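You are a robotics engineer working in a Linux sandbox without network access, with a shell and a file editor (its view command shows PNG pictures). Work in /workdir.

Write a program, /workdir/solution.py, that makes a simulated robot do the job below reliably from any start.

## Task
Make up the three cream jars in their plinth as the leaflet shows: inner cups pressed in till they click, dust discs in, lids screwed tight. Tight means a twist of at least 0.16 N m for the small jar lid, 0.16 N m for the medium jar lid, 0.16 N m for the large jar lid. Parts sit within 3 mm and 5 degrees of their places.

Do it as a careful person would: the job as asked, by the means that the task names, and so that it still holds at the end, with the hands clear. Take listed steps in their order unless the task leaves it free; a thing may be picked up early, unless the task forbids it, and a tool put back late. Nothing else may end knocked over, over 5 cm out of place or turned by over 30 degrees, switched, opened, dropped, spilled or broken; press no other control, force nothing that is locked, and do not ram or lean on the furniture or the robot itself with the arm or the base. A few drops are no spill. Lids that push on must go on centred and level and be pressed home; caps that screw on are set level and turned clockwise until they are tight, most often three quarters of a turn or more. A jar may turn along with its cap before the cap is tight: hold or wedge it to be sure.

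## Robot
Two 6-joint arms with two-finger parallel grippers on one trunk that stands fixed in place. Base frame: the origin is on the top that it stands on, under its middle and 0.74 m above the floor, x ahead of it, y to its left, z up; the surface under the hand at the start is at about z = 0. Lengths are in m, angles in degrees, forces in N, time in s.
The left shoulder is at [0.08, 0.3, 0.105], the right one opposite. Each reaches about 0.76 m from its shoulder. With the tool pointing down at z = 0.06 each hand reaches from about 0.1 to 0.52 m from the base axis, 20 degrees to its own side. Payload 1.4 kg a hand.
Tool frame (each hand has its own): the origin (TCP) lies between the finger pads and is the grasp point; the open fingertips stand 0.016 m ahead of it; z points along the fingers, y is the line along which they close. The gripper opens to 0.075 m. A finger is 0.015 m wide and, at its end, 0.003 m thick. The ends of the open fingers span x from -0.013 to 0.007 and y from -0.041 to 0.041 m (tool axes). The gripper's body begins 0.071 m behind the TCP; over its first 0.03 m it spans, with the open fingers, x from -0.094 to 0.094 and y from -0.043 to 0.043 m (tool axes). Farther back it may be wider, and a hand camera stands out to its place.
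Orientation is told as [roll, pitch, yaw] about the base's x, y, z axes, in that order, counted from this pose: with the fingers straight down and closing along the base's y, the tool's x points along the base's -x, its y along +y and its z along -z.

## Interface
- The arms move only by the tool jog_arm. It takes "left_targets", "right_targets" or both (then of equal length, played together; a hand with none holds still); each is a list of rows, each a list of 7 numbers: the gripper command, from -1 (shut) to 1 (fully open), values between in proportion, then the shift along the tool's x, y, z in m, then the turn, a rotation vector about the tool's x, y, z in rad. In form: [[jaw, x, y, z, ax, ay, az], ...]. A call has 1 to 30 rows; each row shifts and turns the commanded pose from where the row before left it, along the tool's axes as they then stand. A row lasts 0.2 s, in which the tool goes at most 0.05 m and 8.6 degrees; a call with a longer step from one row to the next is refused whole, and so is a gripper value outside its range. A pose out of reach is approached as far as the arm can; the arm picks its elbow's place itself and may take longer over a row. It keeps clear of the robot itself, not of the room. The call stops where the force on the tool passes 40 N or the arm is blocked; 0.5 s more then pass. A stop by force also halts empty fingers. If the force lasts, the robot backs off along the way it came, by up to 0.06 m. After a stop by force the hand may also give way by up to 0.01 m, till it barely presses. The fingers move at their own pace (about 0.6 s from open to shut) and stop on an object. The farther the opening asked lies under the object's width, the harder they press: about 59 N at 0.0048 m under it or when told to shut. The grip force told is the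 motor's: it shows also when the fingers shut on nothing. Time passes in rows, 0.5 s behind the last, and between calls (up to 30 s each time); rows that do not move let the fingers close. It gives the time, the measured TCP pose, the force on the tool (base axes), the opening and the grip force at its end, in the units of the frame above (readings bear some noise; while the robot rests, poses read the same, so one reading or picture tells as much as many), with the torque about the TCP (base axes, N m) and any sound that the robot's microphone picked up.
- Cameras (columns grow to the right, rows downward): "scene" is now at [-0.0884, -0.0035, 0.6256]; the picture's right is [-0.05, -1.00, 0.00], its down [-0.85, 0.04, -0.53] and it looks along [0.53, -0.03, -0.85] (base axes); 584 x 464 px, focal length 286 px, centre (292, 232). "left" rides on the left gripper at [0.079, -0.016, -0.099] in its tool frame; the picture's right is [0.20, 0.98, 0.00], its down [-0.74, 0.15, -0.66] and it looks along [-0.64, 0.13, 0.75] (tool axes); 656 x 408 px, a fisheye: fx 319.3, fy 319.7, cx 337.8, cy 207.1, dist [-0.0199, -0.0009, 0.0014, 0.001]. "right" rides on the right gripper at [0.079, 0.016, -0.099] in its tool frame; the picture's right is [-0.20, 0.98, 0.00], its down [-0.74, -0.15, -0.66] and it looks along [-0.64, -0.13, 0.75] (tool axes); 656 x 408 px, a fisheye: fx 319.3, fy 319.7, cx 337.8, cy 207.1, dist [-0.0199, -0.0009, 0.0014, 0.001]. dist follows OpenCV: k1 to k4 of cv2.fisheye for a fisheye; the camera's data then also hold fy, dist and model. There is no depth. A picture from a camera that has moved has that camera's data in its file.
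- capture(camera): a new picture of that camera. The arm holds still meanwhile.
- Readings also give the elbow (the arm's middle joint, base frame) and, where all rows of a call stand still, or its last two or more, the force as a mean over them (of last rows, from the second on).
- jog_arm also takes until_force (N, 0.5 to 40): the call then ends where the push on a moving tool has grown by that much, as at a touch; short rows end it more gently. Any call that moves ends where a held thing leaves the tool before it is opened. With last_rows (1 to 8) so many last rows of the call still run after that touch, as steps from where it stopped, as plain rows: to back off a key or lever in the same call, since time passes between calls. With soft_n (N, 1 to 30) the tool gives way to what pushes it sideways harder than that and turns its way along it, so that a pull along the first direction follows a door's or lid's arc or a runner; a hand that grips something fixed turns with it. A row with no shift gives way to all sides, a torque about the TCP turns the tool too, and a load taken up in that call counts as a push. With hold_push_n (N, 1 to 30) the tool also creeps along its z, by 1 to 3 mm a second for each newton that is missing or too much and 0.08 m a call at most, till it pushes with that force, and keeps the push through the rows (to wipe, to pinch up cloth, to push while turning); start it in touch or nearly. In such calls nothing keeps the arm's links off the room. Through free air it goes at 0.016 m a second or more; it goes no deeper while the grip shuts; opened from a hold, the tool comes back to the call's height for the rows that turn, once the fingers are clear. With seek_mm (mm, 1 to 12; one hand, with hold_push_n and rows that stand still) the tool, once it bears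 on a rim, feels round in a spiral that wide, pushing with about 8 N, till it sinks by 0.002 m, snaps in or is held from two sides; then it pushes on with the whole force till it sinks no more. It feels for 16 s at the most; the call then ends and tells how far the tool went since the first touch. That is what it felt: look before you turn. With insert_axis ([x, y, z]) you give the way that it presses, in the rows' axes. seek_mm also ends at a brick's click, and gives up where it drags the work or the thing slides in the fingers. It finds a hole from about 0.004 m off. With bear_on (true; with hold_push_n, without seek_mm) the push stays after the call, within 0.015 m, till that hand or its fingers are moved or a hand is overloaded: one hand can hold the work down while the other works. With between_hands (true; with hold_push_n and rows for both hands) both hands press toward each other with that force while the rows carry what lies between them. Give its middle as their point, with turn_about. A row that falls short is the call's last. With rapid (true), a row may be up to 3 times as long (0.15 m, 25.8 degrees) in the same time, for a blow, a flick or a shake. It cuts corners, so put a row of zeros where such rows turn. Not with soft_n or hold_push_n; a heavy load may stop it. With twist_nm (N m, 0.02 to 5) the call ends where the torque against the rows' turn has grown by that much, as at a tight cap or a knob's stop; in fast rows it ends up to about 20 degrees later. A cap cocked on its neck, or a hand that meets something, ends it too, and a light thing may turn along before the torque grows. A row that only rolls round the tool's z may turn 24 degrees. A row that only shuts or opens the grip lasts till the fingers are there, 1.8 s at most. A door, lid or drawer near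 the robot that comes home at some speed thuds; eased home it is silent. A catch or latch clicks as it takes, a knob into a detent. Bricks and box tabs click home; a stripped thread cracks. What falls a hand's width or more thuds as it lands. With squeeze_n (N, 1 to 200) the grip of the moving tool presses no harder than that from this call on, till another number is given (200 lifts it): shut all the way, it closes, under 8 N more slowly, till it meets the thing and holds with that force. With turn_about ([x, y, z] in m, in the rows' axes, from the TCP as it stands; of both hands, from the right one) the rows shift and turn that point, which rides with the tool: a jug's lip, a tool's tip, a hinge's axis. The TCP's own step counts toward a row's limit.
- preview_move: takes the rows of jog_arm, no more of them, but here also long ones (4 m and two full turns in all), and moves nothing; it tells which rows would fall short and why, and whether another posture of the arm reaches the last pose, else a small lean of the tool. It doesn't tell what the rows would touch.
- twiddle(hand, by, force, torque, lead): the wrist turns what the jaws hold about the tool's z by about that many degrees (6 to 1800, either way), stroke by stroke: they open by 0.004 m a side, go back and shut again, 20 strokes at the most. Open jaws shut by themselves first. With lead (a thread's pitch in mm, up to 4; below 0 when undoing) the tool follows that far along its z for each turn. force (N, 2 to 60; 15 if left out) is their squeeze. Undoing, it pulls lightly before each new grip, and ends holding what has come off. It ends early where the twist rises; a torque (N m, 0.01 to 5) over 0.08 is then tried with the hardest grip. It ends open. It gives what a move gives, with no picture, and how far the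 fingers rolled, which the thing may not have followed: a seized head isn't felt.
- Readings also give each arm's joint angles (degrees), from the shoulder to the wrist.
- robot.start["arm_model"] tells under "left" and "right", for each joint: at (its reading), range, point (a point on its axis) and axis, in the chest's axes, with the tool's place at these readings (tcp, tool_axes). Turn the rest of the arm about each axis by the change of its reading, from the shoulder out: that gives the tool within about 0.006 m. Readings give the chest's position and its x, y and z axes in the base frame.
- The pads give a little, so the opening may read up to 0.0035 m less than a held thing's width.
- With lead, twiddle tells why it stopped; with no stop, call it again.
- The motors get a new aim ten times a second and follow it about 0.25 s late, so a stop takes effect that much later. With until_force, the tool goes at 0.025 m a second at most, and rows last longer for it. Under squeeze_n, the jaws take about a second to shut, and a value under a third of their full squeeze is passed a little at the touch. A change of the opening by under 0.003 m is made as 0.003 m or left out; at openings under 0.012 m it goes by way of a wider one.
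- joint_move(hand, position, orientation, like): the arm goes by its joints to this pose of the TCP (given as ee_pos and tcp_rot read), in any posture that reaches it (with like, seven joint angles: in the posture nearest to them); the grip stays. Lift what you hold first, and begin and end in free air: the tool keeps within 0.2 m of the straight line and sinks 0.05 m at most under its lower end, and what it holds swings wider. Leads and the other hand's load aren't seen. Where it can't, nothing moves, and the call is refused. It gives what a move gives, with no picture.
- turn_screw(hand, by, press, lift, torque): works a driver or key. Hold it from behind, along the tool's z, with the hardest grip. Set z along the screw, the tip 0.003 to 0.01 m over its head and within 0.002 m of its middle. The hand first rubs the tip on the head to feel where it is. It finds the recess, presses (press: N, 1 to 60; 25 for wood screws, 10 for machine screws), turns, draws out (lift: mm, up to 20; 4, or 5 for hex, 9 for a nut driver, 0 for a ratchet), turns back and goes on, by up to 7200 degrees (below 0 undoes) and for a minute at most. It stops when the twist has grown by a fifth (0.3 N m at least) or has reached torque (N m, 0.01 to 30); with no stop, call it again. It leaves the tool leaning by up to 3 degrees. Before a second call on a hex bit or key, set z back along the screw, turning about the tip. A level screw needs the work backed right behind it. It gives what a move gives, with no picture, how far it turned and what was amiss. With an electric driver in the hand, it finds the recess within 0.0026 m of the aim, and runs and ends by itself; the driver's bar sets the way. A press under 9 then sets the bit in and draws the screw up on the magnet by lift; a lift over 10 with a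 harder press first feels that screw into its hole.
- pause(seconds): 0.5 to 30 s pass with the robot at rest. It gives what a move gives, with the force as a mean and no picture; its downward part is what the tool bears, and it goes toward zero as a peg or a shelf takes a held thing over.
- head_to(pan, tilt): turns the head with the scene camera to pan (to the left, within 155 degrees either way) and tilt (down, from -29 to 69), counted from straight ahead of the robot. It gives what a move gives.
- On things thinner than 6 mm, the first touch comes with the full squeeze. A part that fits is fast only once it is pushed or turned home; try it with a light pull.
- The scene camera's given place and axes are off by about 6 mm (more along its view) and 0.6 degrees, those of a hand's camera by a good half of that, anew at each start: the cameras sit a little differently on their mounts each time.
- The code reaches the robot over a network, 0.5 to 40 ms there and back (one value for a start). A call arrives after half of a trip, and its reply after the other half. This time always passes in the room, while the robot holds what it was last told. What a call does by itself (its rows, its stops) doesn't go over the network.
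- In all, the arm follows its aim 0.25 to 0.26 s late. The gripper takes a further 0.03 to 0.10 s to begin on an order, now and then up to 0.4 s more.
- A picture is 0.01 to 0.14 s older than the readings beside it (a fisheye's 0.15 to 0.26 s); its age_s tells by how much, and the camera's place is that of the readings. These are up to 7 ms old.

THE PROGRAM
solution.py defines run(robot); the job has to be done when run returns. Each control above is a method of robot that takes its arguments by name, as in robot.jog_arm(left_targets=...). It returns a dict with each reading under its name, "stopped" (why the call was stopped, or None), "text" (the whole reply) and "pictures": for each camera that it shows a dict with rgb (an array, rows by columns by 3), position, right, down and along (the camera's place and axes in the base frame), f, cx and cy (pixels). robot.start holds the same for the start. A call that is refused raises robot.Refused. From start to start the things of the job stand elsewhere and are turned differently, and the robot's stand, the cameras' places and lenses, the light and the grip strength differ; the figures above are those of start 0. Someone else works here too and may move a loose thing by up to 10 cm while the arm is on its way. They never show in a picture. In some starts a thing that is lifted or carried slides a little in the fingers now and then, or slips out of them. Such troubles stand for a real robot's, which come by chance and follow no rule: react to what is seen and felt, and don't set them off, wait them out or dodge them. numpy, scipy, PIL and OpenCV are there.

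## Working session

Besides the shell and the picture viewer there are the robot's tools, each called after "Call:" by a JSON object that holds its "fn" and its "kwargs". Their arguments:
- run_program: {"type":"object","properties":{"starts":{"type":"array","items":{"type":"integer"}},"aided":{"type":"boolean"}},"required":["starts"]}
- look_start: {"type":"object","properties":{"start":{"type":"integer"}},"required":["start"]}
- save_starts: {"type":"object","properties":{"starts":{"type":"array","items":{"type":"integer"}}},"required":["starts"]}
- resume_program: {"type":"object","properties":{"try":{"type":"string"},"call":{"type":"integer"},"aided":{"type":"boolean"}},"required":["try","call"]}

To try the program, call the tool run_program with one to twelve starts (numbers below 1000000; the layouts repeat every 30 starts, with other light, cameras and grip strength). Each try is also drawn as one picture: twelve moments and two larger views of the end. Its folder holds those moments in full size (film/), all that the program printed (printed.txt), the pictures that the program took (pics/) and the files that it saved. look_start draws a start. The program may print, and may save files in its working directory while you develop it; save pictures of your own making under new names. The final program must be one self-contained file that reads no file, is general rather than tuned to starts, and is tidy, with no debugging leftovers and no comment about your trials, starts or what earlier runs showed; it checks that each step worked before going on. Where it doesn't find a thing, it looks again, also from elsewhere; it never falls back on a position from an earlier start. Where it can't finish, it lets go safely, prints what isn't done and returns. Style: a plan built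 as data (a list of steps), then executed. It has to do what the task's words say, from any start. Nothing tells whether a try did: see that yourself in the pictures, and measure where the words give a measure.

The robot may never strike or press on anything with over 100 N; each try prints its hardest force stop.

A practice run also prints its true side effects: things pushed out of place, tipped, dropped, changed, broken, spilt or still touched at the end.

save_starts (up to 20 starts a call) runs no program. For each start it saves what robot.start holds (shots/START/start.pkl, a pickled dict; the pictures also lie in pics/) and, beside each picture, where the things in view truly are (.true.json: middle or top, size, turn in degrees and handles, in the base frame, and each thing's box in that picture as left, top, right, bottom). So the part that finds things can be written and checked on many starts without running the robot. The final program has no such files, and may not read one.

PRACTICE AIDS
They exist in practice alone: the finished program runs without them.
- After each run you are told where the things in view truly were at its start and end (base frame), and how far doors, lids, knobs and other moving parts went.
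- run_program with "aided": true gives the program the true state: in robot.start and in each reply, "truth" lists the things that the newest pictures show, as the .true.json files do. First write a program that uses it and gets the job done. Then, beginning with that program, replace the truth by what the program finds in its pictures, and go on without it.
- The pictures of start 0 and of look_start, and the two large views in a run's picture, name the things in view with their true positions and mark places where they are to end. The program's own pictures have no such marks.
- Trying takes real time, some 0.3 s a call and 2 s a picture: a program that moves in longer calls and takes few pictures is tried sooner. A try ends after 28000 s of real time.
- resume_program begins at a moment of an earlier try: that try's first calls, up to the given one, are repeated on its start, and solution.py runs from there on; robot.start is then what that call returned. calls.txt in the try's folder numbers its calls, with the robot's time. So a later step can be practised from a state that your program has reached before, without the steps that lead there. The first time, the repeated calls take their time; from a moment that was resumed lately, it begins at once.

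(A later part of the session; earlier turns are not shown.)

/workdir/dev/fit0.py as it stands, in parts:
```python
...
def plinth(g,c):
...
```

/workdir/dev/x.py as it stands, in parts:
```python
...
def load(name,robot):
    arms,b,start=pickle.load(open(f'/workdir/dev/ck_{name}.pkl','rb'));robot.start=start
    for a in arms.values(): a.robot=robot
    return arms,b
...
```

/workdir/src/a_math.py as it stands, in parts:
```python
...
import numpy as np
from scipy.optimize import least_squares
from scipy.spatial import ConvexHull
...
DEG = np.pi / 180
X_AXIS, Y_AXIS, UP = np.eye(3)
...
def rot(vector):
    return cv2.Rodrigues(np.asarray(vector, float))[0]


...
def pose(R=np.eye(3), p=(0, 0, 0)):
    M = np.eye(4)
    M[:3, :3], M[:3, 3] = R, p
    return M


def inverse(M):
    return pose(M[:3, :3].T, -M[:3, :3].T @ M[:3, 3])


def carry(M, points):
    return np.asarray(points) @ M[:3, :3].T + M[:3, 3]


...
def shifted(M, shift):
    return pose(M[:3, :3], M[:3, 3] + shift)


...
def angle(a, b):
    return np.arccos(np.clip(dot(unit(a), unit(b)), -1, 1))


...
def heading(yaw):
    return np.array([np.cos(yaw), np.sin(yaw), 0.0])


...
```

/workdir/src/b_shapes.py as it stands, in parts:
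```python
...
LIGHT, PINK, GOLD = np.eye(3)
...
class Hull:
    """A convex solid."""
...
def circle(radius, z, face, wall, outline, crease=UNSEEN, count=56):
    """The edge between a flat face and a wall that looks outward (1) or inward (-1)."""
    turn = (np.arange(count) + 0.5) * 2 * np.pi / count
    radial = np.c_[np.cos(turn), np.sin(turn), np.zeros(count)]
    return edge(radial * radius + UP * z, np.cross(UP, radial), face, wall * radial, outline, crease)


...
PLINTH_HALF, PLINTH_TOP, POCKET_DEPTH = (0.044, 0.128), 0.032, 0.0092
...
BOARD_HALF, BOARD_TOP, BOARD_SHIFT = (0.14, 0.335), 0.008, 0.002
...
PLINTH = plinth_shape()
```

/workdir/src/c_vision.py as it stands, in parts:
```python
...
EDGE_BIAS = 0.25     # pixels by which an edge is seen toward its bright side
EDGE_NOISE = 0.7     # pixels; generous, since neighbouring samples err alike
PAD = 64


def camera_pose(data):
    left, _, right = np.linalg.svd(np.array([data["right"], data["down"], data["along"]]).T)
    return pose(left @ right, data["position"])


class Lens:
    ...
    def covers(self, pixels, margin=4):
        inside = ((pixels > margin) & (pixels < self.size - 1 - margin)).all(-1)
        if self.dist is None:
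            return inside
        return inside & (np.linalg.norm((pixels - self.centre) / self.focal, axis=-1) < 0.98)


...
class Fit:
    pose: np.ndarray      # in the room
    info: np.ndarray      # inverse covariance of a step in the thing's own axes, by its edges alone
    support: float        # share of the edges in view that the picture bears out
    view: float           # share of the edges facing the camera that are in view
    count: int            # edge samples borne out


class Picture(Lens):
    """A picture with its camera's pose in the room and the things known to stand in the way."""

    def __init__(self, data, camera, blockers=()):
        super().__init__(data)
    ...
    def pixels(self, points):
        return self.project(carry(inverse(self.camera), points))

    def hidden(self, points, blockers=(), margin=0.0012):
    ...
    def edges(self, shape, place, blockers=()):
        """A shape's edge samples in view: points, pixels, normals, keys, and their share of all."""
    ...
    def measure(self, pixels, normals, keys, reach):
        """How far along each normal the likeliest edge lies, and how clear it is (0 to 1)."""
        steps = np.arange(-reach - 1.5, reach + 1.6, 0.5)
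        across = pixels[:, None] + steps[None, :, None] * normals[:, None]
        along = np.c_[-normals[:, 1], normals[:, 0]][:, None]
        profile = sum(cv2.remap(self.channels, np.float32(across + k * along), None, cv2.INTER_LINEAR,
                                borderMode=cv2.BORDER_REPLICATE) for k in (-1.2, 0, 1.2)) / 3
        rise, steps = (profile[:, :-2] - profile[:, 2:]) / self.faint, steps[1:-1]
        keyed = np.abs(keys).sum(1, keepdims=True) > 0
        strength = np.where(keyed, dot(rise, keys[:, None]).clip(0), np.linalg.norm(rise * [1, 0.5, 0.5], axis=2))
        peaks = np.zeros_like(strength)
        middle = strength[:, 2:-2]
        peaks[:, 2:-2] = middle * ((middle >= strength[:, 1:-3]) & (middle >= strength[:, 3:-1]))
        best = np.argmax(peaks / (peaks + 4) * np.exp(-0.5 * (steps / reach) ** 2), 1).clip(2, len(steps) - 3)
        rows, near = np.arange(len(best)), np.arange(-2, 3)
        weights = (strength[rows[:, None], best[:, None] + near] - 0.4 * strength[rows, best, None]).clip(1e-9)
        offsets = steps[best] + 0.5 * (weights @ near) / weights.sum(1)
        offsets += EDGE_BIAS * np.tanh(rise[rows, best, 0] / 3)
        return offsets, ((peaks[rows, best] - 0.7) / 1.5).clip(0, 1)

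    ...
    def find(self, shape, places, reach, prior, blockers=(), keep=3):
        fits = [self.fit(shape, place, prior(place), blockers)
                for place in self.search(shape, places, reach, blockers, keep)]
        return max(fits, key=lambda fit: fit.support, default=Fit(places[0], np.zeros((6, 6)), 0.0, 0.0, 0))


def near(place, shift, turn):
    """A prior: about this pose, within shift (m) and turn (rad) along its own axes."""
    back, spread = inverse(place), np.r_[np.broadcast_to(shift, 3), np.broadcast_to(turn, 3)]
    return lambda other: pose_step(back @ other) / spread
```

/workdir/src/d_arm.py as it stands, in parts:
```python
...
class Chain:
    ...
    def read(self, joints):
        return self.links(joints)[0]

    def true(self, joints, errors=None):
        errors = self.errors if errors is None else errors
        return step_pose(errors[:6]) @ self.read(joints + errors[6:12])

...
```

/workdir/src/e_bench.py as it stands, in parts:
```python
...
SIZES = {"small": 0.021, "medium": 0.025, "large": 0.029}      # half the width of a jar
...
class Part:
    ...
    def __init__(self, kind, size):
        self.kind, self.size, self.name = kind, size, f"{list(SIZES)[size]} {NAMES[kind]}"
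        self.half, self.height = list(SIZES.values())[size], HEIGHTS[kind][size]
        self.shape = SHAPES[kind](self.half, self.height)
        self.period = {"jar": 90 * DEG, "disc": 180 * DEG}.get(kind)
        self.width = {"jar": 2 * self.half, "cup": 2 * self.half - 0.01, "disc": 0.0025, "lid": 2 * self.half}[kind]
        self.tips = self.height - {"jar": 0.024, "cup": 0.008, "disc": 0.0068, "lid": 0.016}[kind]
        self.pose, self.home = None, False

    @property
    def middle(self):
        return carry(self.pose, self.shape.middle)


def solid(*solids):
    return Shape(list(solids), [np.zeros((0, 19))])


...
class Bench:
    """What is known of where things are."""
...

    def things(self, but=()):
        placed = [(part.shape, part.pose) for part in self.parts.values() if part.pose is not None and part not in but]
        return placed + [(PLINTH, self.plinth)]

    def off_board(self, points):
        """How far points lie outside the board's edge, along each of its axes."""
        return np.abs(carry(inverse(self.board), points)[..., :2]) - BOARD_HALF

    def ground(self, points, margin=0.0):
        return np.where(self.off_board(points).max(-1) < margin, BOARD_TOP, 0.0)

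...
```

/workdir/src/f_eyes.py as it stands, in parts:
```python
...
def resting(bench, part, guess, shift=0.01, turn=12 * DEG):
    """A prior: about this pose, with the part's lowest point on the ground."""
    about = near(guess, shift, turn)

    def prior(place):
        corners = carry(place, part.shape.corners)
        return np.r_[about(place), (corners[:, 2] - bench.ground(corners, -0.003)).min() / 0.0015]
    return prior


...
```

View /tmp/m.png

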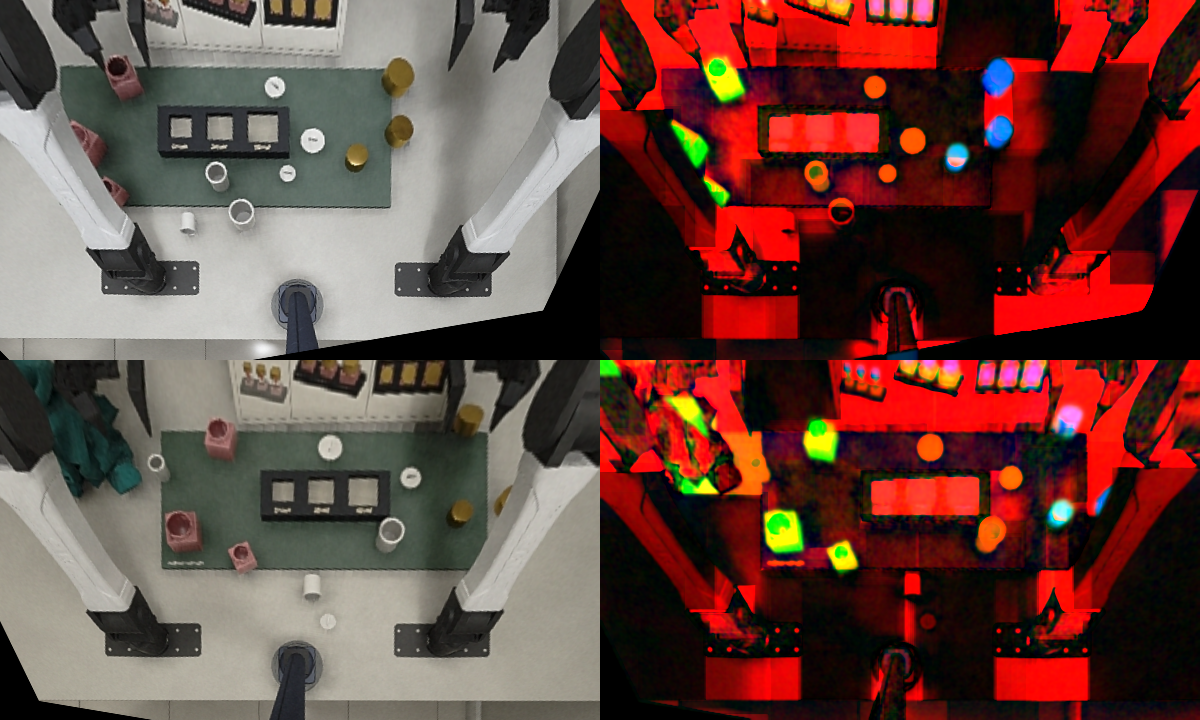

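```bash
cd /workdir; cat > dev/s1.py <<'E'
import sys,json,pickle,time;sys.path.insert(0,'/workdir/src');sys.path.insert(0,'/workdir/dev')
from f_eyes import *
np.set_printoptions(precision=2,suppress=True,linewidth=200)
CELL=.002
G=np.mgrid[0.62:-0.1:-CELL,0.6:-0.6:-CELL]
PT=np.dstack([*G,np.full(G[0].shape,.025)])
def ring(radius):
    y,x=np.mgrid[-20:21,-20:21];r=np.hypot(x,y)+1e-9;w=np.exp(-.5*((r-radius)/1.2)**2);w/=w.sum()
    return np.float32(-w*x/r),np.float32(-w*y/r)
def spots(pic):
    px=np.float32(pic.pixels(PT))
    m=cv2.remap(pic.channels/pic.faint,px,None,cv2.INTER_LINEAR,borderMode=cv2.BORDER_REPLICATE).astype(np.float32)
    m=cv2.GaussianBlur(m,(0,0),.8)
    gy,gx=np.gradient(m,axis=(0,1));n=np.hypot(gx,gy)+.4;gx/=n;gy/=n
    sc=np.max([cv2.filter2D(gx,-1,kx)+cv2.filter2D(gy,-1,ky) for kx,ky in map(ring,range(7,18))],0)
    sc*=pic.covers(px)[...,None]
    L=np.log(cv2.blur(cv2.remap(pic.rgb,px,None,cv2.INTER_LINEAR),(9,9))+12)
    red,yel=L[...,0]-L[...,1],L[...,1]-L[...,2]
    col=np.where(yel>.3,2,np.where(red>.2,1,0))
    s=np.take_along_axis(sc,col[...,None],2)[...,0]
    pk=np.argwhere((s==cv2.dilate(s,np.ones((15,15))))&(s>.12))
    return sorted([(s[i,j],col[i,j],PT[i,j]) for i,j in pk],key=lambda e:-e[0]),s
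out=[]
for s in range(30):
    st=pickle.load(open(f'shots/{s}/start.pkl','rb'));d=st['pictures']['scene'];pic=Picture(d,camera_pose(d))
    th={t['name']:t for t in json.load(open(f'shots/{s}/pics/000_scene.true.json'))['things']}
    t0=time.time();sp,sm=spots(pic);t0=time.time()-t0
    c=th['jar plinth']['centre']
    sp=[e for e in sp if not(e[2][0]>c[0]+.16 and abs(e[2][1]-c[1]-.03)<.26) and not (abs(e[2][0]-c[0])<.05 and abs(e[2][1]-c[1])<.13)]
    res=[];used=set()
    for n,t in th.items():
        if n.split()[0] in SIZES:
            k={'jar':1,'lid':2}.get(n.split()[-1],0)
            c=[(i,e) for i,e in enumerate(sp) if e[1]==k and np.hypot(*(e[2]-t['centre'])[:2])<.025]
            if c: used|={i for i,e in c}
            res.append((round(float(c[0][1][0]),2),n[0]+n.split()[-1]) if c else (0,n[0]+n.split()[-1],t['centre'][:2]))
    print(s,'%.2f'%t0,sorted(res,key=lambda e:e[0])[:3],'false',[round(float(e[0]),2) for i,e in enumerate(sp) if i not in used][:5],sum(e[0]>.2 for e in sp))
    if s in(19,22): out.append(np.uint8((sm*400).clip(0,255)))
cv2.imwrite('/tmp/m.png',np.hstack(out))
E
python3 dev/s1.py | cut -c1-220
```

```text
0 0.58 [(0.68, 'ljar'), (0.71, 'mcup'), (0.71, 'lcup')] false [0.64, 0.64, 0.58, 0.57, 0.55] 237
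1 0.54 [(0.53, 'mcup'), (0.6, 'ljar'), (0.68, 'sjar')] false [0.61, 0.56, 0.54, 0.54, 0.53] 290
2 0.53 [(0.6, 'ljar'), (0.63, 'mjar'), (0.65, 'lcup')] false [0.73, 0.66, 0.6, 0.54, 0.53] 286
3 0.54 [(0.54, 'lcup'), (0.68, 'sjar'), (0.7, 'sdisc')] false [0.57, 0.55, 0.53, 0.53, 0.47] 286
4 0.55 [(0.6, 'lcup'), (0.68, 'ljar'), (0.69, 'mcup')] false [0.77, 0.67, 0.59, 0.58, 0.57] 261
5 0.54 [(0.62, 'mcup'), (0.71, 'sdisc'), (0.73, 'ljar')] false [0.83, 0.59, 0.57, 0.54, 0.54] 265
6 0.53 [(0, 'slid', [0.251, -0.399]), (0.59, 'mcup'), (0.69, 'lcup')] false [0.64, 0.64, 0.57, 0.55, 0.55] 285
7 0.54 [(0, 'ljar', [0.25, 0.435]), (0, 'mlid', [0.444, -0.248]), (0.51, 'lcup')] false [0.89, 0.85, 0.76, 0.73, 0.59] 277
8 0.54 [(0.56, 'ljar'), (0.62, 'lcup'), (0.71, 'mcup')] false [0.68, 0.6, 0.58, 0.57, 0.56] 205
9 0.53 [(0.61, 'mcup'), (0.65, 'ljar'), (0.67, 'lcup')] false [0.69, 0.66, 0.58, 0.55, 0.55] 238
10 0.56 [(0, 'ljar', [0.255, 0.389]), (0.6, 'lcup'), (0.7, 'mjar')] false [0.65, 0.62, 0.6, 0.58, 0.56] 225
11 0.52 [(0, 'mjar', [0.45, 0.258]), (0.59, 'ljar'), (0.67, 'sjar')] false [0.78, 0.7, 0.65, 0.57, 0.56] 261
12 0.53 [(0, 'ljar', [0.238, 0.361]), (0.57, 'lcup'), (0.62, 'mcup')] false [0.78, 0.62, 0.58, 0.54, 0.53] 276
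13 0.52 [(0.49, 'mcup'), (0.57, 'lcup'), (0.68, 'scup')] false [0.55, 0.55, 0.53, 0.52, 0.51] 206
14 0.55 [(0, 'ljar', [0.264, 0.459]), (0.38, 'sjar'), (0.49, 'mcup')] false [0.8, 0.54, 0.51, 0.5, 0.49] 226
15 0.53 [(0.51, 'lcup'), (0.59, 'mcup'), (0.65, 'scup')] false [0.67, 0.56, 0.52, 0.52, 0.51] 266
16 0.53 [(0, 'mlid', [0.357, -0.457]), (0.34, 'slid'), (0.63, 'mcup')] false [0.73, 0.57, 0.56, 0.56, 0.55] 253
17 0.53 [(0.53, 'lcup'), (0.61, 'mcup'), (0.69, 'sdisc')] false [0.64, 0.55, 0.54, 0.53, 0.52] 247
18 0.54 [(0.33, 'slid'), (0.54, 'mcup'), (0.68, 'ljar')] false [0.59, 0.57, 0.57, 0.56, 0.54] 258
19 0.54 [(0.61, 'mcup'), (0.61, 'lcup'), (0.65, 'scup')] false [0.79, 0.73, 0.64, 0.58, 0.56] 248
20 0.54 [(0.51, 'mcup'), (0.64, 'lcup'), (0.72, 'ljar')] false [0.74, 0.62, 0.59, 0.55, 0.55] 251
21 0.52 [(0, 'ldisc', [0.428, -0.26]), (0.46, 'llid'), (0.56, 'mcup')] false [0.86, 0.75, 0.61, 0.61, 0.59] 273
22 0.52 [(0, 'llid', [0.336, -0.436]), (0.66, 'ljar'), (0.68, 'mcup')] false [0.61, 0.58, 0.56, 0.55, 0.54] 255
23 0.50 [(0, 'llid', [0.392, -0.478]), (0.57, 'mcup'), (0.73, 'lcup')] false [0.74, 0.74, 0.6, 0.59, 0.57] 279
24 0.53 [(0.54, 'mcup'), (0.55, 'slid'), (0.66, 'sdisc')] false [0.54, 0.54, 0.53, 0.52, 0.52] 249
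25 0.53 [(0, 'slid', [0.266, -0.402]), (0.71, 'ljar'), (0.74, 'sdisc')] false [0.74, 0.72, 0.64, 0.62, 0.59] 255
26 0.50 [(0, 'scup', [0.253, 0.171]), (0.52, 'mcup'), (0.53, 'lcup')] false [0.8, 0.8, 0.79, 0.65, 0.64] 292
27 0.53 [(0, 'ljar', [0.268, 0.4]), (0.53, 'mcup'), (0.68, 'lcup')] false [0.86, 0.67, 0.6, 0.55, 0.54] 240
28 0.52 [(0.63, 'mcup'), (0.63, 'lcup'), (0.74, 'ljar')] false [0.85, 0.71, 0.67, 0.63, 0.62] 236
29 0.54 [(0.51, 'mcup'), (0.63, 'lcup'), (0.64, 'sdisc')] false [0.62, 0.56, 0.54, 0.53, 0.49] 261
```

```bash
cd /workdir; python3 - <<'E'
s=open('dev/s1.py').read()
a=s.index('def ring');b=s.index('    sc*=pic')
s=s[:a]+'''C0=float(sys.argv[1]);W2=float(sys.argv[2])
def ring(radius):
    y,x=np.mgrid[-20:21,-20:21];r=np.hypot(x,y)+1e-9;w=np.exp(-.5*((r-radius)/1.2)**2);w/=w.sum();a=np.arctan2(y,x)
    return np.float32([-w*np.cos(a)*(1-W2),-w*np.sin(a)*(1-W2),w*np.cos(2*a)*W2,w*np.sin(2*a)*W2])
def spots(pic):
    px=np.float32(pic.pixels(PT))
    m=cv2.remap(pic.channels/pic.faint,px,None,cv2.INTER_LINEAR,borderMode=cv2.BORDER_REPLICATE).astype(np.float32)
    m=cv2.GaussianBlur(m,(0,0),.8)
    gy,gx=np.gradient(m,axis=(0,1));n=np.hypot(gx,gy)+C0;gx/=n;gy/=n
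    F=[gx,gy,gx*gx-gy*gy,2*gx*gy]
    sc=np.max([sum(cv2.filter2D(f,-1,k) for f,k in zip(F,ks)) for ks in map(ring,range(7,17))],0)
'''+s[b:]
s=s.replace("    print(s,'%.2f'%t0,","    RK.append([sum(e[0]>=r[0] for i,e in enumerate(sp) if i not in used) for r in res if r[0]>0 and r[1][1:] in('cup','disc')]);LO+=[r[0] for r in res if r[0]>0]\n    0 and print(s,'%.2f'%t0,").replace("out=[]","out=[];RK=[];LO=[]")+"\nprint(sys.argv[1:],[max(r) for r in RK],np.sort(LO)[:12],t0)"
open('dev/s1.py','w').write(s)
E
for a in "0.4 0.5" "0.8 0.5" "0.4 0.8" "0.2 0.7"; do python3 dev/s1.py $a | cut -c1-300; done
```

```text
['0.4', '0.5'] [np.int64(0), np.int64(0), np.int64(0), np.int64(0), np.int64(1), np.int64(1), np.int64(0), np.int64(5), np.int64(0), np.int64(0), np.int64(0), np.int64(0), np.int64(1), np.int64(0), np.int64(1), np.int64(0), np.int64(0), np.int64(0), np.int64(0), np.int64(3), np.int64(2), np.int64(2)
['0.8', '0.5'] [np.int64(0), np.int64(0), np.int64(0), np.int64(0), np.int64(0), np.int64(1), np.int64(0), np.int64(5), np.int64(0), np.int64(0), np.int64(0), np.int64(0), np.int64(1), np.int64(0), np.int64(1), np.int64(0), np.int64(0), np.int64(0), np.int64(0), np.int64(5), np.int64(1), np.int64(1)
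['0.4', '0.8'] [np.int64(0), np.int64(0), np.int64(3), np.int64(0), np.int64(0), np.int64(1), np.int64(0), np.int64(4), np.int64(0), np.int64(0), np.int64(0), np.int64(0), np.int64(1), np.int64(0), np.int64(1), np.int64(0), np.int64(0), np.int64(0), np.int64(0), np.int64(3), np.int64(0), np.int64(1)
['0.2', '0.7'] [np.int64(0), np.int64(0), np.int64(3), np.int64(1), np.int64(0), np.int64(1), np.int64(0), np.int64(5), np.int64(0), np.int64(0), np.int64(0), np.int64(0), np.int64(2), np.int64(0), np.int64(1), np.int64(0), np.int64(1), np.int64(0), np.int64(0), np.int64(3), np.int64(0), np.int64(1)
```

```bash
cd /workdir; python3 - <<'E'
s=open('src/a_math.py').read()
s=s.replace("from scipy.optimize import least_squares","from scipy.optimize import least_squares, linear_sum_assignment")
s+='''

def tilt(M):
    return angle(M[:3, 2], UP)


def bearing(v):
    return np.arctan2(v[1], v[0])


def turned(M, R, point):
    """A pose turned about a point."""
    return pose(R, point - R @ point) @ M
'''
open('src/a_math.py','w').write(s)
s=open('src/c_vision.py').read()
s=s.replace('''    count: int            # edge samples borne out
''','''    count: int            # edge samples borne out

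    @property
    def evidence(self):
        """Edge samples borne out, less a share of those that are not."""
        return self.count * (1 - 0.6 * (1 - self.support) / max(self.support, 0.01))
''')
s=s.replace("key=lambda fit: fit.support, default","key=lambda fit: fit.evidence, default")
open('src/c_vision.py','w').write(s)
s=open('src/e_bench.py').read()
s=s.replace('''        self.pose, self.home = None, False
''','''        self.colour = {"jar": PINK, "lid": GOLD}.get(kind, LIGHT).argmax()
        self.pose = None
        self.sure = False        # seen by a hand camera at that pose
        self.home = False        # put in its place
''')
s=s.replace('''    def things(self, but=()):
        placed = [(part.shape, part.pose) for part in self.parts.values() if part.pose is not None and part not in but]
        return placed + [(PLINTH, self.plinth)]
''','''    def placed(self, but=()):
        return [(part.shape, part.pose) for part in self.parts.values() if part.pose is not None and part not in but]

    def things(self, but=()):
        return self.placed(but) + [(PLINTH, self.plinth)]

    def move_plinth(self, place):
        for part in self.parts.values():
            if part.home:
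                part.pose = place @ inverse(self.plinth) @ part.pose
        self.plinth = place

    def on_plinth(self, points, margin=0.0):
        return (np.abs(carry(inverse(self.plinth), points)[..., :2]) - PLINTH_HALF).max(-1) < margin
''')
open('src/e_bench.py','w').write(s)
E
cat > src/f_search.py <<'E'
from e_bench import *
# ---------------------------------------------------------------- finding the plinth and the parts

MAP_POINTS = np.insert(np.mgrid[-0.12:0.62:0.002, -0.62:0.62:0.002].transpose(1, 2, 0), 2, 0.025, axis=2)
LEAFLET = solid(Hull([(x, y, z) for x, z in ((0.165, 0), (0.25, 0.27), (0.5, 0.27), (0.5, 0)) for y in (-0.22, 0.29)]))
FOUND = 0.5          # the support that bears a part out


def find_plinth(picture, blockers=()):
    """The plinth's pose from a picture of the whole bench, or None."""
    guesses = [pose(rot(UP * turn * DEG), (x, y, PLINTH_TOP))
               for x in (0.22, 0.32, 0.42) for y in np.arange(-0.2, 0.21, 0.1) for turn in range(-24, 25, 6)]

    def level(guess):
        return near(pose(rot(UP * bearing(guess[:3, 0])), (*guess[:2, 3], PLINTH_TOP)),
                    (0.02, 0.02, 0.0005), (0.001, 0.001, 0.1))

    fit = picture.find(PLINTH, guesses, 0.06, level, blockers, keep=5)
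    return flattened(fit.pose) if fit.support > 0.35 else None


def flattened(plinth):
    return pose(rot(UP * bearing(plinth[:3, 0])), (*plinth[:2, 3], PLINTH_TOP))


@functools.cache
def ring_filter(radius):
    y, x = np.mgrid[-20:21, -20:21]
    turn, weight = np.arctan2(y, x), np.exp(-0.5 * ((np.hypot(x, y) - radius) / 1.2) ** 2)
    return np.float32(np.array([-np.cos(turn), -np.sin(turn), np.cos(2 * turn), np.sin(2 * turn)]) * weight / weight.sum() / 2)


def blobs(picture, bench):
    """Roundish patches of about a part's size, the clearest first: their colours and places."""
    pixels = np.float32(picture.pixels(MAP_POINTS))
    overhead = cv2.remap(np.float32(picture.channels / picture.faint), pixels, None, cv2.INTER_LINEAR,
                         borderMode=cv2.BORDER_REPLICATE)
    slopes = np.array(np.gradient(cv2.GaussianBlur(overhead, (0, 0), 0.8), axis=(1, 0)))
    x, y = slopes / (np.hypot(*slopes) + 0.4)
    planes = (x, y, x * x - y * y, 2 * x * y)
    roundness = np.max([sum(cv2.filter2D(plane, -1, kernel) for plane, kernel in zip(planes, ring_filter(radius)))
                        for radius in (7, 8.5, 10, 11.5, 13, 14.5, 16)], axis=0)
    red, green, blue = np.log(cv2.blur(cv2.remap(picture.rgb, pixels, None, cv2.INTER_LINEAR), (9, 9)) + 12).transpose(2, 0, 1)
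    colour = np.select([green - blue > 0.3, red - green > 0.2], [GOLD.argmax(), PINK.argmax()], LIGHT.argmax())
    score = np.take_along_axis(roundness, colour[..., None], 2)[..., 0] * picture.covers(pixels)
    peaks = (score == cv2.dilate(score, np.ones((15, 15)))) & (score > 0.14)
    order = np.argsort(-score[peaks])
    colours, points = colour[peaks][order], MAP_POINTS[peaks][order]
    shown = ~picture.hidden(points, [(LEAFLET, bench.board)])
    return list(zip(colours[shown], points[shown]))


def landed(bench, part, R, point):
    """The pose of a part that is turned like this and let down over a point."""
    place = pose(R, (*point[:2], 0.0)) @ pose(p=-part.shape.middle)
    corners = carry(place, part.shape.corners)
    floor = np.where(bench.on_plinth(corners, -0.003), PLINTH_TOP, bench.ground(corners, -0.003))
    for other in bench.parts.values():
        if other.home:
            over_it = np.linalg.norm(corners[:, :2] - other.pose[:2, 3], axis=1) < other.half - 0.004
            floor = np.maximum(floor, over_it * (other.pose[2, 3] + other.height - 0.008 * (other.kind == "disc")))
    return shifted(place, UP * (floor - corners[:, 2]).max())


def stances(bench, part, point):
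    """The ways a part may stand near a point, and the ways it may have fallen."""
    spins = [rot(UP * part.period * k / 4) for k in range(4)] if part.period else [np.eye(3)]
    leans = [np.eye(3)]
    outside, local = bench.off_board(point), carry(inverse(bench.board), point)
    for axis in (0, 1):
        if abs(outside[axis]) < part.half + 0.012 and outside[1 - axis] < part.half + 0.012:
            outward = bench.board[:3, axis] * np.sign(local[axis])
            leans += [rot(np.cross(UP, outward) * lean * DEG) for lean in (12, 24)]
    about = [heading(turn * DEG) for turn in range(0, 360, 30)]
    if part.kind == "disc":
        fallen = [rot(axis * lean * DEG) @ rot(UP * bearing(axis)) for axis in about for lean in (40, 156)]
    else:
        fallen = [rot(axis * 90 * DEG) @ rot(UP * bearing(axis)) for axis in about]
        fallen += [rot(X_AXIS * np.pi) @ spin for spin in spins]
    return ([landed(bench, part, lean @ spin, point) for lean in leans for spin in spins],
            [landed(bench, part, R, point) for R in fallen])


def resting(bench, part, guess):
    """A prior: about this pose, with the part's lowest point on the ground."""
    about = near(guess, 0.01, 10 * DEG)
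    if bench.on_plinth(carry(guess, part.shape.corners), -0.003).any():
        return about

    def prior(place):
        corners = carry(place, part.shape.corners)
        return np.r_[about(place), (corners[:, 2] - bench.ground(corners, -0.003)).min() / 0.0015]
    return prior


def refind(picture, bench, part, guesses, reach, keep=2):
    return picture.find(part.shape, guesses, reach, lambda guess: resting(bench, part, guess), bench.things([part]), keep)


def recognise(picture, bench, part, point):
    """Fits a part near a point, however it stands or lies."""
    standing, fallen = (refind(picture, bench, part, guesses, 0.02) for guesses in stances(bench, part, point))
    return fallen if fallen.evidence > 1.15 * standing.evidence + 4 else standing


def in_view(picture, bench, part, place, farthest):
    return (np.linalg.norm(place[:3, 3] - picture.camera[:3, 3]) < farthest
            and picture.edges(part.shape, place, bench.things([part]))[4] > 0.6)


def survey(picture, bench, loose, close):
    """Brings the poses of the loose parts up to date. A part that has left its place loses its pose."""
    farthest, confirmed = 0.34 if close else 1.5, []
    for part in loose:
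        if part.pose is None or not in_view(picture, bench, part, part.pose, farthest):
            continue
        if part.sure:
            fit = refind(picture, bench, part, [part.pose], 0.01)
            fit = fit if fit.support > FOUND * (1.2 if close else 0.8) else None
        else:
            fit = None
        if fit is None and close:
            fit = recognise(picture, bench, part, part.middle)
            fit = fit if fit.support > 1.2 * FOUND else None
        if fit is not None:
            confirmed.append(part)
        if close or fit is None:
            part.pose, part.sure = fit and fit.pose, fit is not None
    if any(part.pose is None for part in loose):
        seek(picture, bench, [part for part in loose if part not in confirmed], farthest, close)


def seek(picture, bench, sought, farthest, close):
    """Matches parts with the patches of a picture that no other part accounts for."""
    known = [part for part in bench.parts.values() if part.pose is not None and part not in sought]
    patches, kept = blobs(picture, bench), {part: part.pose for part in sought}
    for part in sought:
        part.pose = None
    matches = []
    for colour in {part.colour for part in sought if kept[part] is None}:
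        parts = [part for part in sought if part.colour == colour]
        points = [point for shade, point in patches
                  if shade == colour and np.linalg.norm(point - picture.camera[:3, 3]) < farthest
                  and all(np.linalg.norm(point - other.middle) > other.half + 0.008 for other in known if not other.home)]
        points = points[:len(parts) + (3 if close else 8)]
        fits = [[recognise(picture, bench, part, point) for point in points] for part in parts]
        matches += assign(parts, fits, FOUND if close else 0.6 * FOUND)
    for part in sought:
        part.pose = kept[part]
    for part, fit in matches:
        part.pose, part.sure = fit.pose, close


def assign(parts, fits, least):
    """Gives each part at most one of its fits, and no two parts the same place."""
    worth = np.array([[fit.support - least if fit.view > 0.5 else 0 for fit in row] for row in fits]).clip(0)
    for first, second in itertools.combinations(range(worth.shape[1]), 2):
        a, b = (carry(fits[worth[:, k].argmax()][k].pose, parts[worth[:, k].argmax()].shape.middle) for k in (first, second))
        if np.linalg.norm(a - b) < 0.028 and worth[:, second].any():
            for row, values in zip(fits, worth):
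                if values[second] > values[first]:
                    row[first], values[first] = row[second], values[second]
                values[second] = 0
    return [(parts[i], fits[i][j]) for i, j in zip(*linear_sum_assignment(-worth ** 2)) if worth[i, j] > 0]
E
cat > dev/s2.py <<'E'
import sys,json,pickle,time;sys.path.insert(0,'/workdir/src')
from f_search import *
import f_search
from multiprocessing import Pool
np.set_printoptions(precision=0,suppress=True,linewidth=200)
def one(s):
    if isinstance(s,int):
        d=pickle.load(open(f'shots/{s}/start.pkl','rb'))['pictures']['scene'];tr=json.load(open(f'shots/{s}/pics/000_scene.true.json'))['things']
    else:
        lg=pickle.load(open(f'runs/{s}/log.pkl','rb'))['scene'];d=lg['pictures']['scene'];tr=lg['truth']
    th={t['name']:t for t in tr};pic=Picture(d,camera_pose(d));b=Bench();t0=time.time()
    b.plinth=find_plinth(pic);t1=time.time()
    if b.plinth is None: return f'{s} no plinth'
    b.board=pose(b.plinth[:3,:3],(b.plinth[0,3]+BOARD_SHIFT,b.plinth[1,3],0));off=b.plinth[:2,3]-th['jar plinth']['centre'][:2]
    sup={};old=f_search.assign
    def spy(parts,fits,least):
        r=old(parts,fits,least);sup.update({p:f.support for p,f in r});return r
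    f_search.assign=spy
    survey(pic,b,list(b.parts.values()),False);bad=[];f_search.assign=old;ok=[]
    for p in b.parts.values():
        t=th.get(p.name)
        if t is None: continue
        if p.pose is None: bad.append(f'{p.name} none {t["centre"][:2]}');continue
        e=np.linalg.norm(p.middle[:2]-off-t['centre'][:2])
        if e>.012 or abs(tilt(p.pose)/DEG-t['tilt'])>20: bad.append(f'{p.name} e{e*1e3:.0f} t{tilt(p.pose)/DEG:.0f}/{t["tilt"]} s{sup[p]:.2f}')
        else: ok.append(sup[p])
    return f'{s} {t1-t0:.1f} {time.time()-t1:.0f}s off{off*1e3} {bearing(b.plinth[:3,0])/DEG:.1f} min{min(ok):.2f} med{np.median(ok):.2f} {bad}'
if __name__=='__main__':
    cv2.setNumThreads(1)
    S=['005_start0','005_start1','005_start4','005_start8','006_start11','006_start22','006_start23']+list(range(int(sys.argv[1])))
    for r in Pool(2).imap(one,S): print(r,flush=True)
E
OMP_NUM_THREADS=1 OPENBLAS_NUM_THREADS=1 timeout 550 python3 dev/s2.py 30 2>&1 | cut -c1-260
```

```text
multiprocessing.pool.RemoteTraceback: 
"""
Traceback (most recent call last):
  File "/workdir/dev/s2.py", line 14, in one
    b.board=pose(b.plinth[:3,:3],(b.plinth[0,3]+BOARD_SHIFT,b.plinth[1,3],0));off=b.plinth[:2,3]-th['jar plinth']['centre'][:2]
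                                                                                                 ~~^^^^^^^^^^^^^^
KeyError: 'jar plinth'
"""

The above exception was the direct cause of the following exception:

Traceback (most recent call last):
  File "/workdir/dev/s2.py", line 31, in <module>
    for r in Pool(2).imap(one,S): print(r,flush=True)
             ~~~~~~~~~~~~^^^^^^^
KeyError: 'jar plinth'
```

```bash
cd /workdir; python3 - <<'E'
import pickle
for s in ['005_start0','005_start1','005_start4','005_start8','006_start11','006_start22','006_start23']:
    lg=pickle.load(open(f'runs/{s}/log.pkl','rb'));print(s,len(lg['scene']['truth']),[t['name'] for t in lg['scene']['truth']][:16] if s.endswith('t0') else '',len(lg['start']['truth']))
E
sed -i "s/d=lg\['pictures'\]\['scene'\];tr=lg\['truth'\]/d=lg['pictures']['scene'];tr=json.load(open(f'shots\/{s.split(\"start\")[1]}\/pics\/000_scene.true.json'))['things']+lg['truth']/" dev/s2.py
OMP_NUM_THREADS=1 OPENBLAS_NUM_THREADS=1 timeout 550 python3 dev/s2.py 30 2>&1 | cut -c1-260
```

```text
005_start0 13 ['small outer jar', 'small dust disc', 'medium outer jar', 'medium dust disc', 'large outer jar', 'large dust disc', 'small inner cup', 'small jar lid', 'medium inner cup', 'medium jar lid', 'large inner cup', 'large jar lid', 'teal t-shirt'] 16
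005_start1 13  16
005_start4 13  16
005_start8 13  16
006_start11 13  16
006_start22 13  16
006_start23 13  16
005_start0 0.3 6s off[ 4. -1.] 0.7 min0.69 med0.76 ['small inner cup e413 t164/0 s0.90', 'medium inner cup e303 t106/0 s0.70', 'small dust disc e265 t138/0 s0.96', 'medium dust disc e551 t164/0 s0.96', 'large dust disc e205 t132/0 s0.98', 'medium jar lid e3 t1
005_start1 0.3 6s off[-6. -4.] -0.2 min0.79 med0.87 ['medium dust disc e272 t137/0 s0.96', 'large dust disc e177 t131/0 s0.97', 'medium jar lid e2 t172/0 s0.69', 'large jar lid e3 t177/0 s0.66']
005_start4 0.3 5s off[-3. -2.] 0.6 min0.75 med0.85 ['medium inner cup e129 t166/20 s0.91', 'large inner cup e125 t171/0 s0.84', 'medium dust disc e208 t134/0 s0.96', 'medium jar lid e85 t5/16 s0.84', 'large jar lid e75 t27/11 s0.55']
005_start8 0.3 6s off[8. 2.] -1.0 min0.70 med0.90 ['small dust disc e254 t144/0 s0.96', 'large jar lid e6 t177/0 s0.69']
006_start11 0.4 6s off[8. 8.] -0.2 min0.74 med0.88 ['small dust disc e195 t142/0 s0.93', 'medium dust disc e283 t135/0 s0.96', 'large dust disc e107 t129/0 s0.95', 'medium jar lid e1 t177/0 s0.61', 'large jar lid e1 t176/0 s0.71']
006_start22 0.4 6s off[4. 6.] -0.2 min0.70 med0.80 ['small inner cup e245 t110/0 s0.85', 'small dust disc e702 t168/0 s0.90', 'large dust disc e120 t133/0 s0.97', 'small jar lid e176 t73/0 s0.84', 'medium jar lid e187 t9/13 s0.84', 'large jar lid e123 t58/0 s0
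006_start23 0.3 6s off[-4. -5.] 0.9 min0.67 med0.78 ['small inner cup e197 t167/0 s0.95', 'medium inner cup e302 t111/0 s0.79', 'small dust disc e281 t140/35 s0.95', 'medium dust disc e616 t161/0 s0.96', 'large dust disc e219 t135/0 s0.96', 'small jar lid e6 t
0 0.3 6s off[ 4. -1.] 0.7 min0.67 med0.79 ['small inner cup e456 t149/0 s0.84', 'small dust disc e646 t65/0 s0.94', 'medium dust disc e130 t136/0 s0.98', 'large dust disc e204 t132/0 s0.98', 'medium jar lid e3 t168/0 s0.74']
1 0.3 6s off[-6. -4.] -0.2 min0.74 med0.80 ['medium dust disc e202 t137/0 s0.95', 'large dust disc e234 t145/0 s0.92', 'medium jar lid e2 t173/0 s0.68']
2 0.3 6s off[10.  1.] 0.2 min0.79 med0.90 ['large dust disc e216 t136/0 s0.97', 'medium jar lid e10 t131/0 s0.85', 'large jar lid e6 t180/0 s0.80']
3 0.3 6s off[-1. 14.] -0.2 min0.82 med0.87 ['medium dust disc e242 t135/0 s0.95', 'large dust disc e238 t134/0 s0.97', 'small jar lid e240 t74/0 s0.87', 'medium jar lid e137 t9/10 s0.85', 'large jar lid e122 t84/0 s0.44']
4 0.3 6s off[-3. -2.] 0.6 min0.75 med0.83 ['medium inner cup e128 t166/20 s0.92', 'large inner cup e125 t171/0 s0.85', 'small dust disc e120 t147/0 s0.95', 'small jar lid e174 t6/15 s0.80', 'medium jar lid e89 t5/16 s0.89', 'large jar lid e262 t82/11 s0.44']
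5 0.3 6s off[-2. -1.] -0.6 min0.74 med0.82 ['medium dust disc e285 t139/0 s0.98']
6 0.3 6s off[7. 2.] 0.6 min0.67 med0.83 ['small inner cup e144 t167/0 s0.89', 'medium inner cup e207 t156/0 s0.91', 'large inner cup e285 t176/18 s0.80', 'large dust disc e260 t58/0 s0.97', 'small jar lid e68 t78/17 s0.68', 'medium jar lid e103 t5/10 s0.84', '
7 0.3 6s off[16.  2.] 0.9 min0.71 med0.83 ['large outer jar none [0.25, 0.435]', 'medium inner cup e137 t165/0 s0.92', 'large inner cup e217 t90/0 s0.76', 'small dust disc e254 t137/0 s0.93', 'large dust disc e213 t166/0 s0.84', 'large jar lid e6 t172/10 s0.75
8 0.3 6s off[8. 2.] -1.0 min0.74 med0.87 ['small dust disc e254 t144/0 s0.96', 'medium dust disc e545 t148/0 s0.92']
9 0.3 6s off[2. 7.] 0.5 min0.74 med0.81 ['small inner cup e242 t169/0 s0.88', 'medium inner cup e169 t164/0 s0.92', 'large inner cup e278 t176/0 s0.74', 'medium dust disc e217 t137/0 s0.97', 'large dust disc e210 t133/0 s0.96', 'small jar lid e101 t117/17 s0.6
10 0.3 5s off[3. 6.] -0.0 min0.64 med0.83 ['large outer jar e39 t105/0 s0.46', 'small inner cup e91 t112/0 s0.86', 'medium dust disc e739 t142/0 s0.96', 'small jar lid e2 t171/0 s0.65', 'large jar lid e4 t177/0 s0.66']
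11 0.3 6s off[8. 8.] -0.2 min0.72 med0.86 ['medium dust disc e283 t135/0 s0.96', 'large dust disc e183 t133/0 s0.97']
12 0.3 5s off[ -2. -13.] -0.6 min0.75 med0.77 ['large outer jar e5 t174/0 s0.80', 'small inner cup e524 t156/0 s0.85', 'medium inner cup e126 t162/0 s0.92', 'large inner cup e270 t173/0 s0.72', 'small dust disc e104 t149/0 s0.96', 'medium dust disc e193 t141/0
13 0.3 5s off[3. 3.] -0.5 min0.78 med0.80 ['medium dust disc e540 t143/0 s0.92', 'large dust disc e144 t129/0 s0.97', 'small jar lid e3 t162/0 s0.75', 'medium jar lid e4 t171/0 s0.71', 'large jar lid e5 t178/0 s0.74']
14 0.4 6s off[ 2. -4.] -0.6 min0.67 med0.83 ['small outer jar e154 t97/0 s0.54', 'large outer jar e104 t91/0 s0.39', 'small dust disc e327 t155/0 s0.94', 'large dust disc e224 t134/0 s0.97']
15 0.3 6s off[1. 8.] -0.1 min0.78 med0.85 ['small dust disc e325 t136/0 s0.96', 'medium dust disc e412 t158/0 s0.92']
16 0.3 6s off[ 5. -3.] -0.6 min0.66 med0.78 ['small dust disc e740 t149/0 s0.96', 'medium dust disc e228 t133/0 s0.98', 'large dust disc e227 t131/0 s0.96', 'small jar lid e132 t1/18 s0.60', 'medium jar lid e160 t93/0 s0.37']
17 0.3 5s off[-3. -6.] 0.9 min0.52 med0.86 []
18 0.3 6s off[-1. -5.] 0.2 min0.74 med0.83 ['small dust disc e322 t138/0 s0.96', 'medium dust disc e147 t156/0 s0.98', 'large dust disc e149 t131/0 s0.98', 'small jar lid e98 t8/18 s0.60', 'medium jar lid none [0.335, -0.436]']
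19 0.3 6s off[11.  7.] -0.5 min0.79 med0.90 ['small outer jar e7 t89/0 s0.49', 'large outer jar e5 t171/0 s0.52', 'medium jar lid e4 t171/14 s0.72', 'large jar lid e3 t168/13 s0.74']
20 0.3 6s off[-6. -4.] -0.5 min0.73 med0.80 ['small inner cup e114 t166/0 s0.94', 'medium inner cup e238 t42/0 s0.84', 'small jar lid e10 t167/0 s0.67', 'medium jar lid e127 t8/0 s0.86', 'large jar lid e113 t10/0 s0.43']
21 0.3 6s off[-12.   7.] 0.1 min0.70 med0.77 ['small inner cup e118 t166/0 s0.94', 'medium inner cup e135 t161/0 s0.94', 'large inner cup e270 t174/0 s0.78', 'medium dust disc e227 t136/0 s0.97', 'large dust disc e236 t134/0 s0.98', 'small jar lid e5 t170/0 s0
22 0.3 6s off[4. 6.] -0.2 min0.70 med0.79 ['small inner cup e258 t109/0 s0.91', 'small dust disc e612 t65/0 s0.86', 'medium dust disc e256 t60/0 s0.93', 'large dust disc e120 t133/0 s0.96', 'small jar lid e3 t171/0 s0.72', 'medium jar lid e2 t168/13 s0.83', 'l
23 0.3 6s off[-4. -5.] 0.9 min0.68 med0.79 ['small inner cup e197 t168/0 s0.93', 'medium inner cup e115 t23/0 s0.77', 'large inner cup e136 t87/0 s0.77', 'large dust disc e219 t134/0 s0.97', 'small jar lid e4 t55/0 s0.73', 'medium jar lid e4 t170/0 s0.73', 'la
24 0.3 6s off[-8. -1.] 0.4 min0.76 med0.83 ['small outer jar e3 t96/0 s0.77', 'medium dust disc e270 t131/0 s0.95', 'small jar lid e8 t98/0 s0.50', 'large jar lid e5 t179/0 s0.77']
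25 0.3 6s off[-11.  -1.] -1.0 min0.66 med0.81 ['small inner cup e157 t165/0 s0.74', 'small dust disc e171 t26/0 s0.88', 'large dust disc e212 t135/0 s0.96', 'small jar lid e250 t6/16 s0.84', 'medium jar lid e171 t3/0 s0.79', 'large jar lid e116 t12/9 s0.35']
26 0.3 6s off[12. 13.] 0.1 min0.75 med0.78 ['small inner cup e121 t157/0 s0.90', 'medium inner cup e94 t167/0 s0.95', 'large inner cup e286 t169/0 s0.81', 'medium dust disc e327 t140/0 s0.97', 'large dust disc e121 t136/0 s0.95', 'large jar lid e1 t178/0 s0.76
27 0.4 6s off[4. 0.] 0.3 min0.76 med0.85 ['large outer jar e16 t172/10 s0.43', 'small dust disc e220 t143/0 s0.92', 'small jar lid e5 t170/0 s0.74']
28 0.3 5s off[-7. -6.] 0.6 min0.70 med0.77 ['small inner cup e268 t165/0 s0.95', 'medium inner cup e138 t168/0 s0.95', 'large inner cup e227 t174/0 s0.78', 'medium dust disc e152 t137/0 s0.92', 'small jar lid e272 t161/17 s0.81', 'medium jar lid e168 t7/0 s0.8
29 0.3 5s off[-10.  -0.] 0.1 min0.72 med0.82 ['medium inner cup e398 t105/0 s0.69', 'medium dust disc e322 t132/0 s0.97', 'large dust disc e191 t133/0 s0.97', 'small jar lid e3 t167/0 s0.77', 'medium jar lid e2 t172/0 s0.74']
```

```bash
cd /workdir; cat > dev/s3.py <<'E'
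import sys,json,pickle,time;sys.path.insert(0,'/workdir/src')
from f_search import *
np.set_printoptions(precision=0,suppress=True,linewidth=200)
s=int(sys.argv[1]);kind=sys.argv[2]
d=pickle.load(open(f'shots/{s}/start.pkl','rb'))['pictures']['scene'];tr=json.load(open(f'shots/{s}/pics/000_scene.true.json'))['things']
th={t['name']:t for t in tr};pic=Picture(d,camera_pose(d));b=Bench();b.plinth=find_plinth(pic);b.board=pose(b.plinth[:3,:3],(b.plinth[0,3]+BOARD_SHIFT,b.plinth[1,3],0));off=np.r_[b.plinth[:2,3]-th['jar plinth']['centre'][:2],0]
rows=[]
for i in range(3):
    t=th[b.parts[kind,i].name];pt=t['centre']+off;row=[]
    for j in range(3):
        p=b.parts[kind,j];f=refind(pic,b,p,stances(b,p,pt)[0],.02);print(i,j,t['tilt'],'%.2f'%f.support,f.count,tilt(f.pose)//DEG,(carry(f.pose,p.shape.middle)-pt)*1e3)
        u=np.int32(pic.pixels(pt));k=7;im=cv2.resize(np.uint8(pic.rgb[u[1]-20:u[1]+20,u[0]-20:u[0]+20]),None,fx=k,fy=k,interpolation=cv2.INTER_CUBIC)
        for q in pic.edges(p.shape,f.pose)[1]: cv2.circle(im,tuple(np.int32((q-u+20.5)*k)),1,(0,255,255),-1)
        row.append(im)
    rows.append(np.hstack(row))
cv2.imwrite('/tmp/m.png',np.vstack(rows)[...,::-1])
E
python3 dev/s3.py 4 lid
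```

```text
0 0 15 0.69 66 20.0 [ 2. -4.  1.]
0 1 15 0.47 45 9.0 [-4. -8.  2.]
0 2 15 0.43 42 8.0 [ -7. -12.  -1.]
1 0 16 0.78 77 5.0 [ 2. -3.  1.]
1 1 16 0.67 66 18.0 [ 4. -3.  0.]
1 2 16 0.54 53 27.0 [6. 1. 5.]
2 0 11 0.61 59 10.0 [ 9. -2. -1.]
2 1 11 0.90 89 3.0 [ 3. -3.  1.]
2 2 11 0.68 67 11.0 [ 5. -3. -1.]
```

View /tmp/m.png

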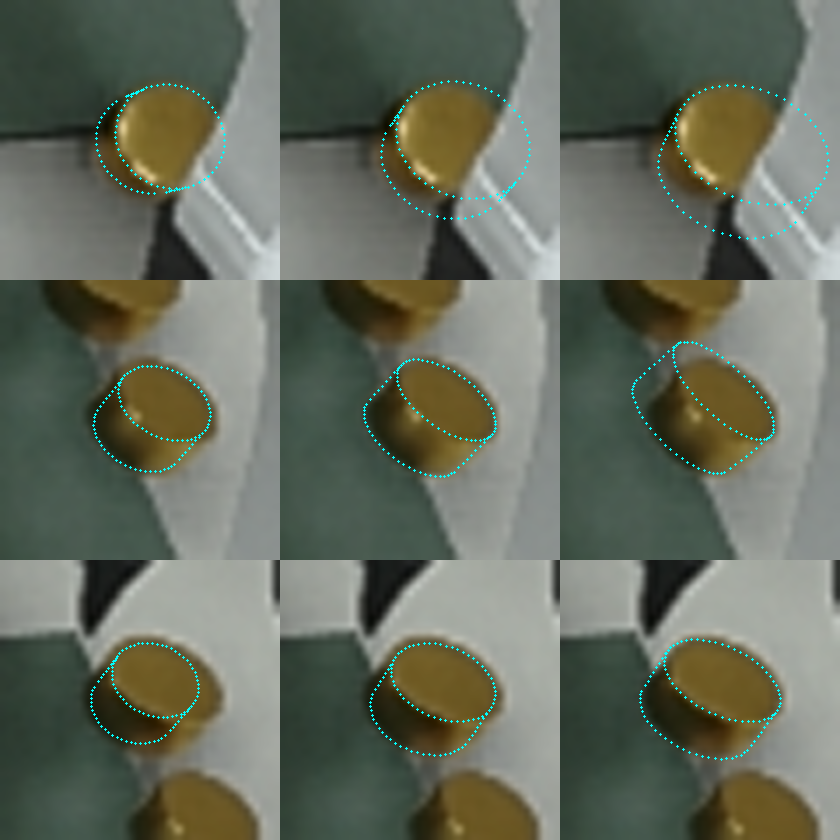

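```bash
cd /workdir; python3 - <<'E'
s=open('src/c_vision.py').read()
a=s.index("        profile = sum(");b=s.index("        keyed =")
s=s[:a]+'''        left, centre, right = (cv2.remap(self.channels, np.float32(across + k * along), None, cv2.INTER_LINEAR,
                                         borderMode=cv2.BORDER_REPLICATE) / self.faint for k in (-1.2, 0, 1.2))
        profile, steps = (left + centre + right) / 3, steps[1:-1]
        rise, skew = profile[:, :-2] - profile[:, 2:], (left - right)[:, 1:-1] / 2.4
'''+s[b:]
s=s.replace('''        offsets += EDGE_BIAS * np.tanh(rise[rows, best, 0] / 3)
        return offsets, ((peaks[rows, best] - 0.7) / 1.5).clip(0, 1)''','''        offsets += EDGE_BIAS * np.tanh(rise[rows, best, 0] / 3) + GOLD_BIAS * (keys @ GOLD)
        askew = np.linalg.norm(skew[rows, best] * np.where(keyed, np.abs(keys), [1, 0.5, 0.5]), axis=1)
        return offsets, ((peaks[rows, best] - 0.7) / 1.5).clip(0, 1) * (1.5 - SKEW * askew / (peaks[rows, best] + 1e-9)).clip(0, 1)''')
s=s.replace("PAD = 64","PAD = 64\nimport os\nGOLD_BIAS=float(os.environ.get('GB',0));SKEW=float(os.environ.get('SK',2))")
open('src/c_vision.py','w').write(s)
s=open('src/f_search.py').read()
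s=s.replace('''    standing, fallen = (refind(picture, bench, part, guesses, 0.02) for guesses in stances(bench, part, point))
    return fallen if fallen.evidence > 1.15 * standing.evidence + 4 else standing''','''    standing, fallen = (refind(picture, bench, part, guesses, 0.02) for guesses in stances(bench, part, point))
    return fallen if fallen.evidence > standing.evidence + 10 and fallen.support > standing.support + 0.05 else standing''')
s=s.replace("fit.support - least if fit.view > 0.5 else 0","fit.count * (fit.support - least) if fit.view > 0.5 else 0").replace("-worth ** 2","-worth")
open('src/f_search.py','w').write(s)
s=open('dev/s2.py').read()
s=s.replace("f'{p.name} e{","f'{p.name[0]+p.kind} e{").replace("f'{p.name} none","f'{p.name[0]+p.kind} none").replace("return f'{s} {t1-t0:.1f} {time.time()-t1:.0f}s off{off*1e3} {bearing(b.plinth[:3,0])/DEG:.1f} min{min(ok):.2f} med{np.median(ok):.2f} {bad}'","return s,bad,ok")
s=s.replace("    for r in Pool(2).imap(one,S): print(r,flush=True)","""    R=Pool(2).map(one,S);print('bad',sum(len(r[1]) for r in R),'support',np.percentile(sum((r[2] for r in R),[]),[1,10,50])*100)
    if len(sys.argv)>2: print('; '.join(f'{r[0]}:'+','.join(r[1]) for r in R if r[1]))""")
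open('dev/s2.py','w').write(s)
E
export OMP_NUM_THREADS=1 OPENBLAS_NUM_THREADS=1; GB=0 SK=2 python3 dev/s2.py 6; GB=0.5 SK=2 python3 dev/s2.py 6 v | cut -c1-1500;  GB=0.5 SK=3 python3 dev/s2.py 6; GB=0.8 SK=2 python3 dev/s2.py 6
```

```text
bad 14 support [56. 65. 80.]
bad 3 support [62. 71. 82.]
005_start0:llid e5 t164/14 s0.78; 006_start22:mlid e2 t168/13 s0.83; 006_start23:mlid e3 t169/0 s0.69
bad 8 support [57. 66. 77.]
bad 3 support [59. 71. 82.]
```

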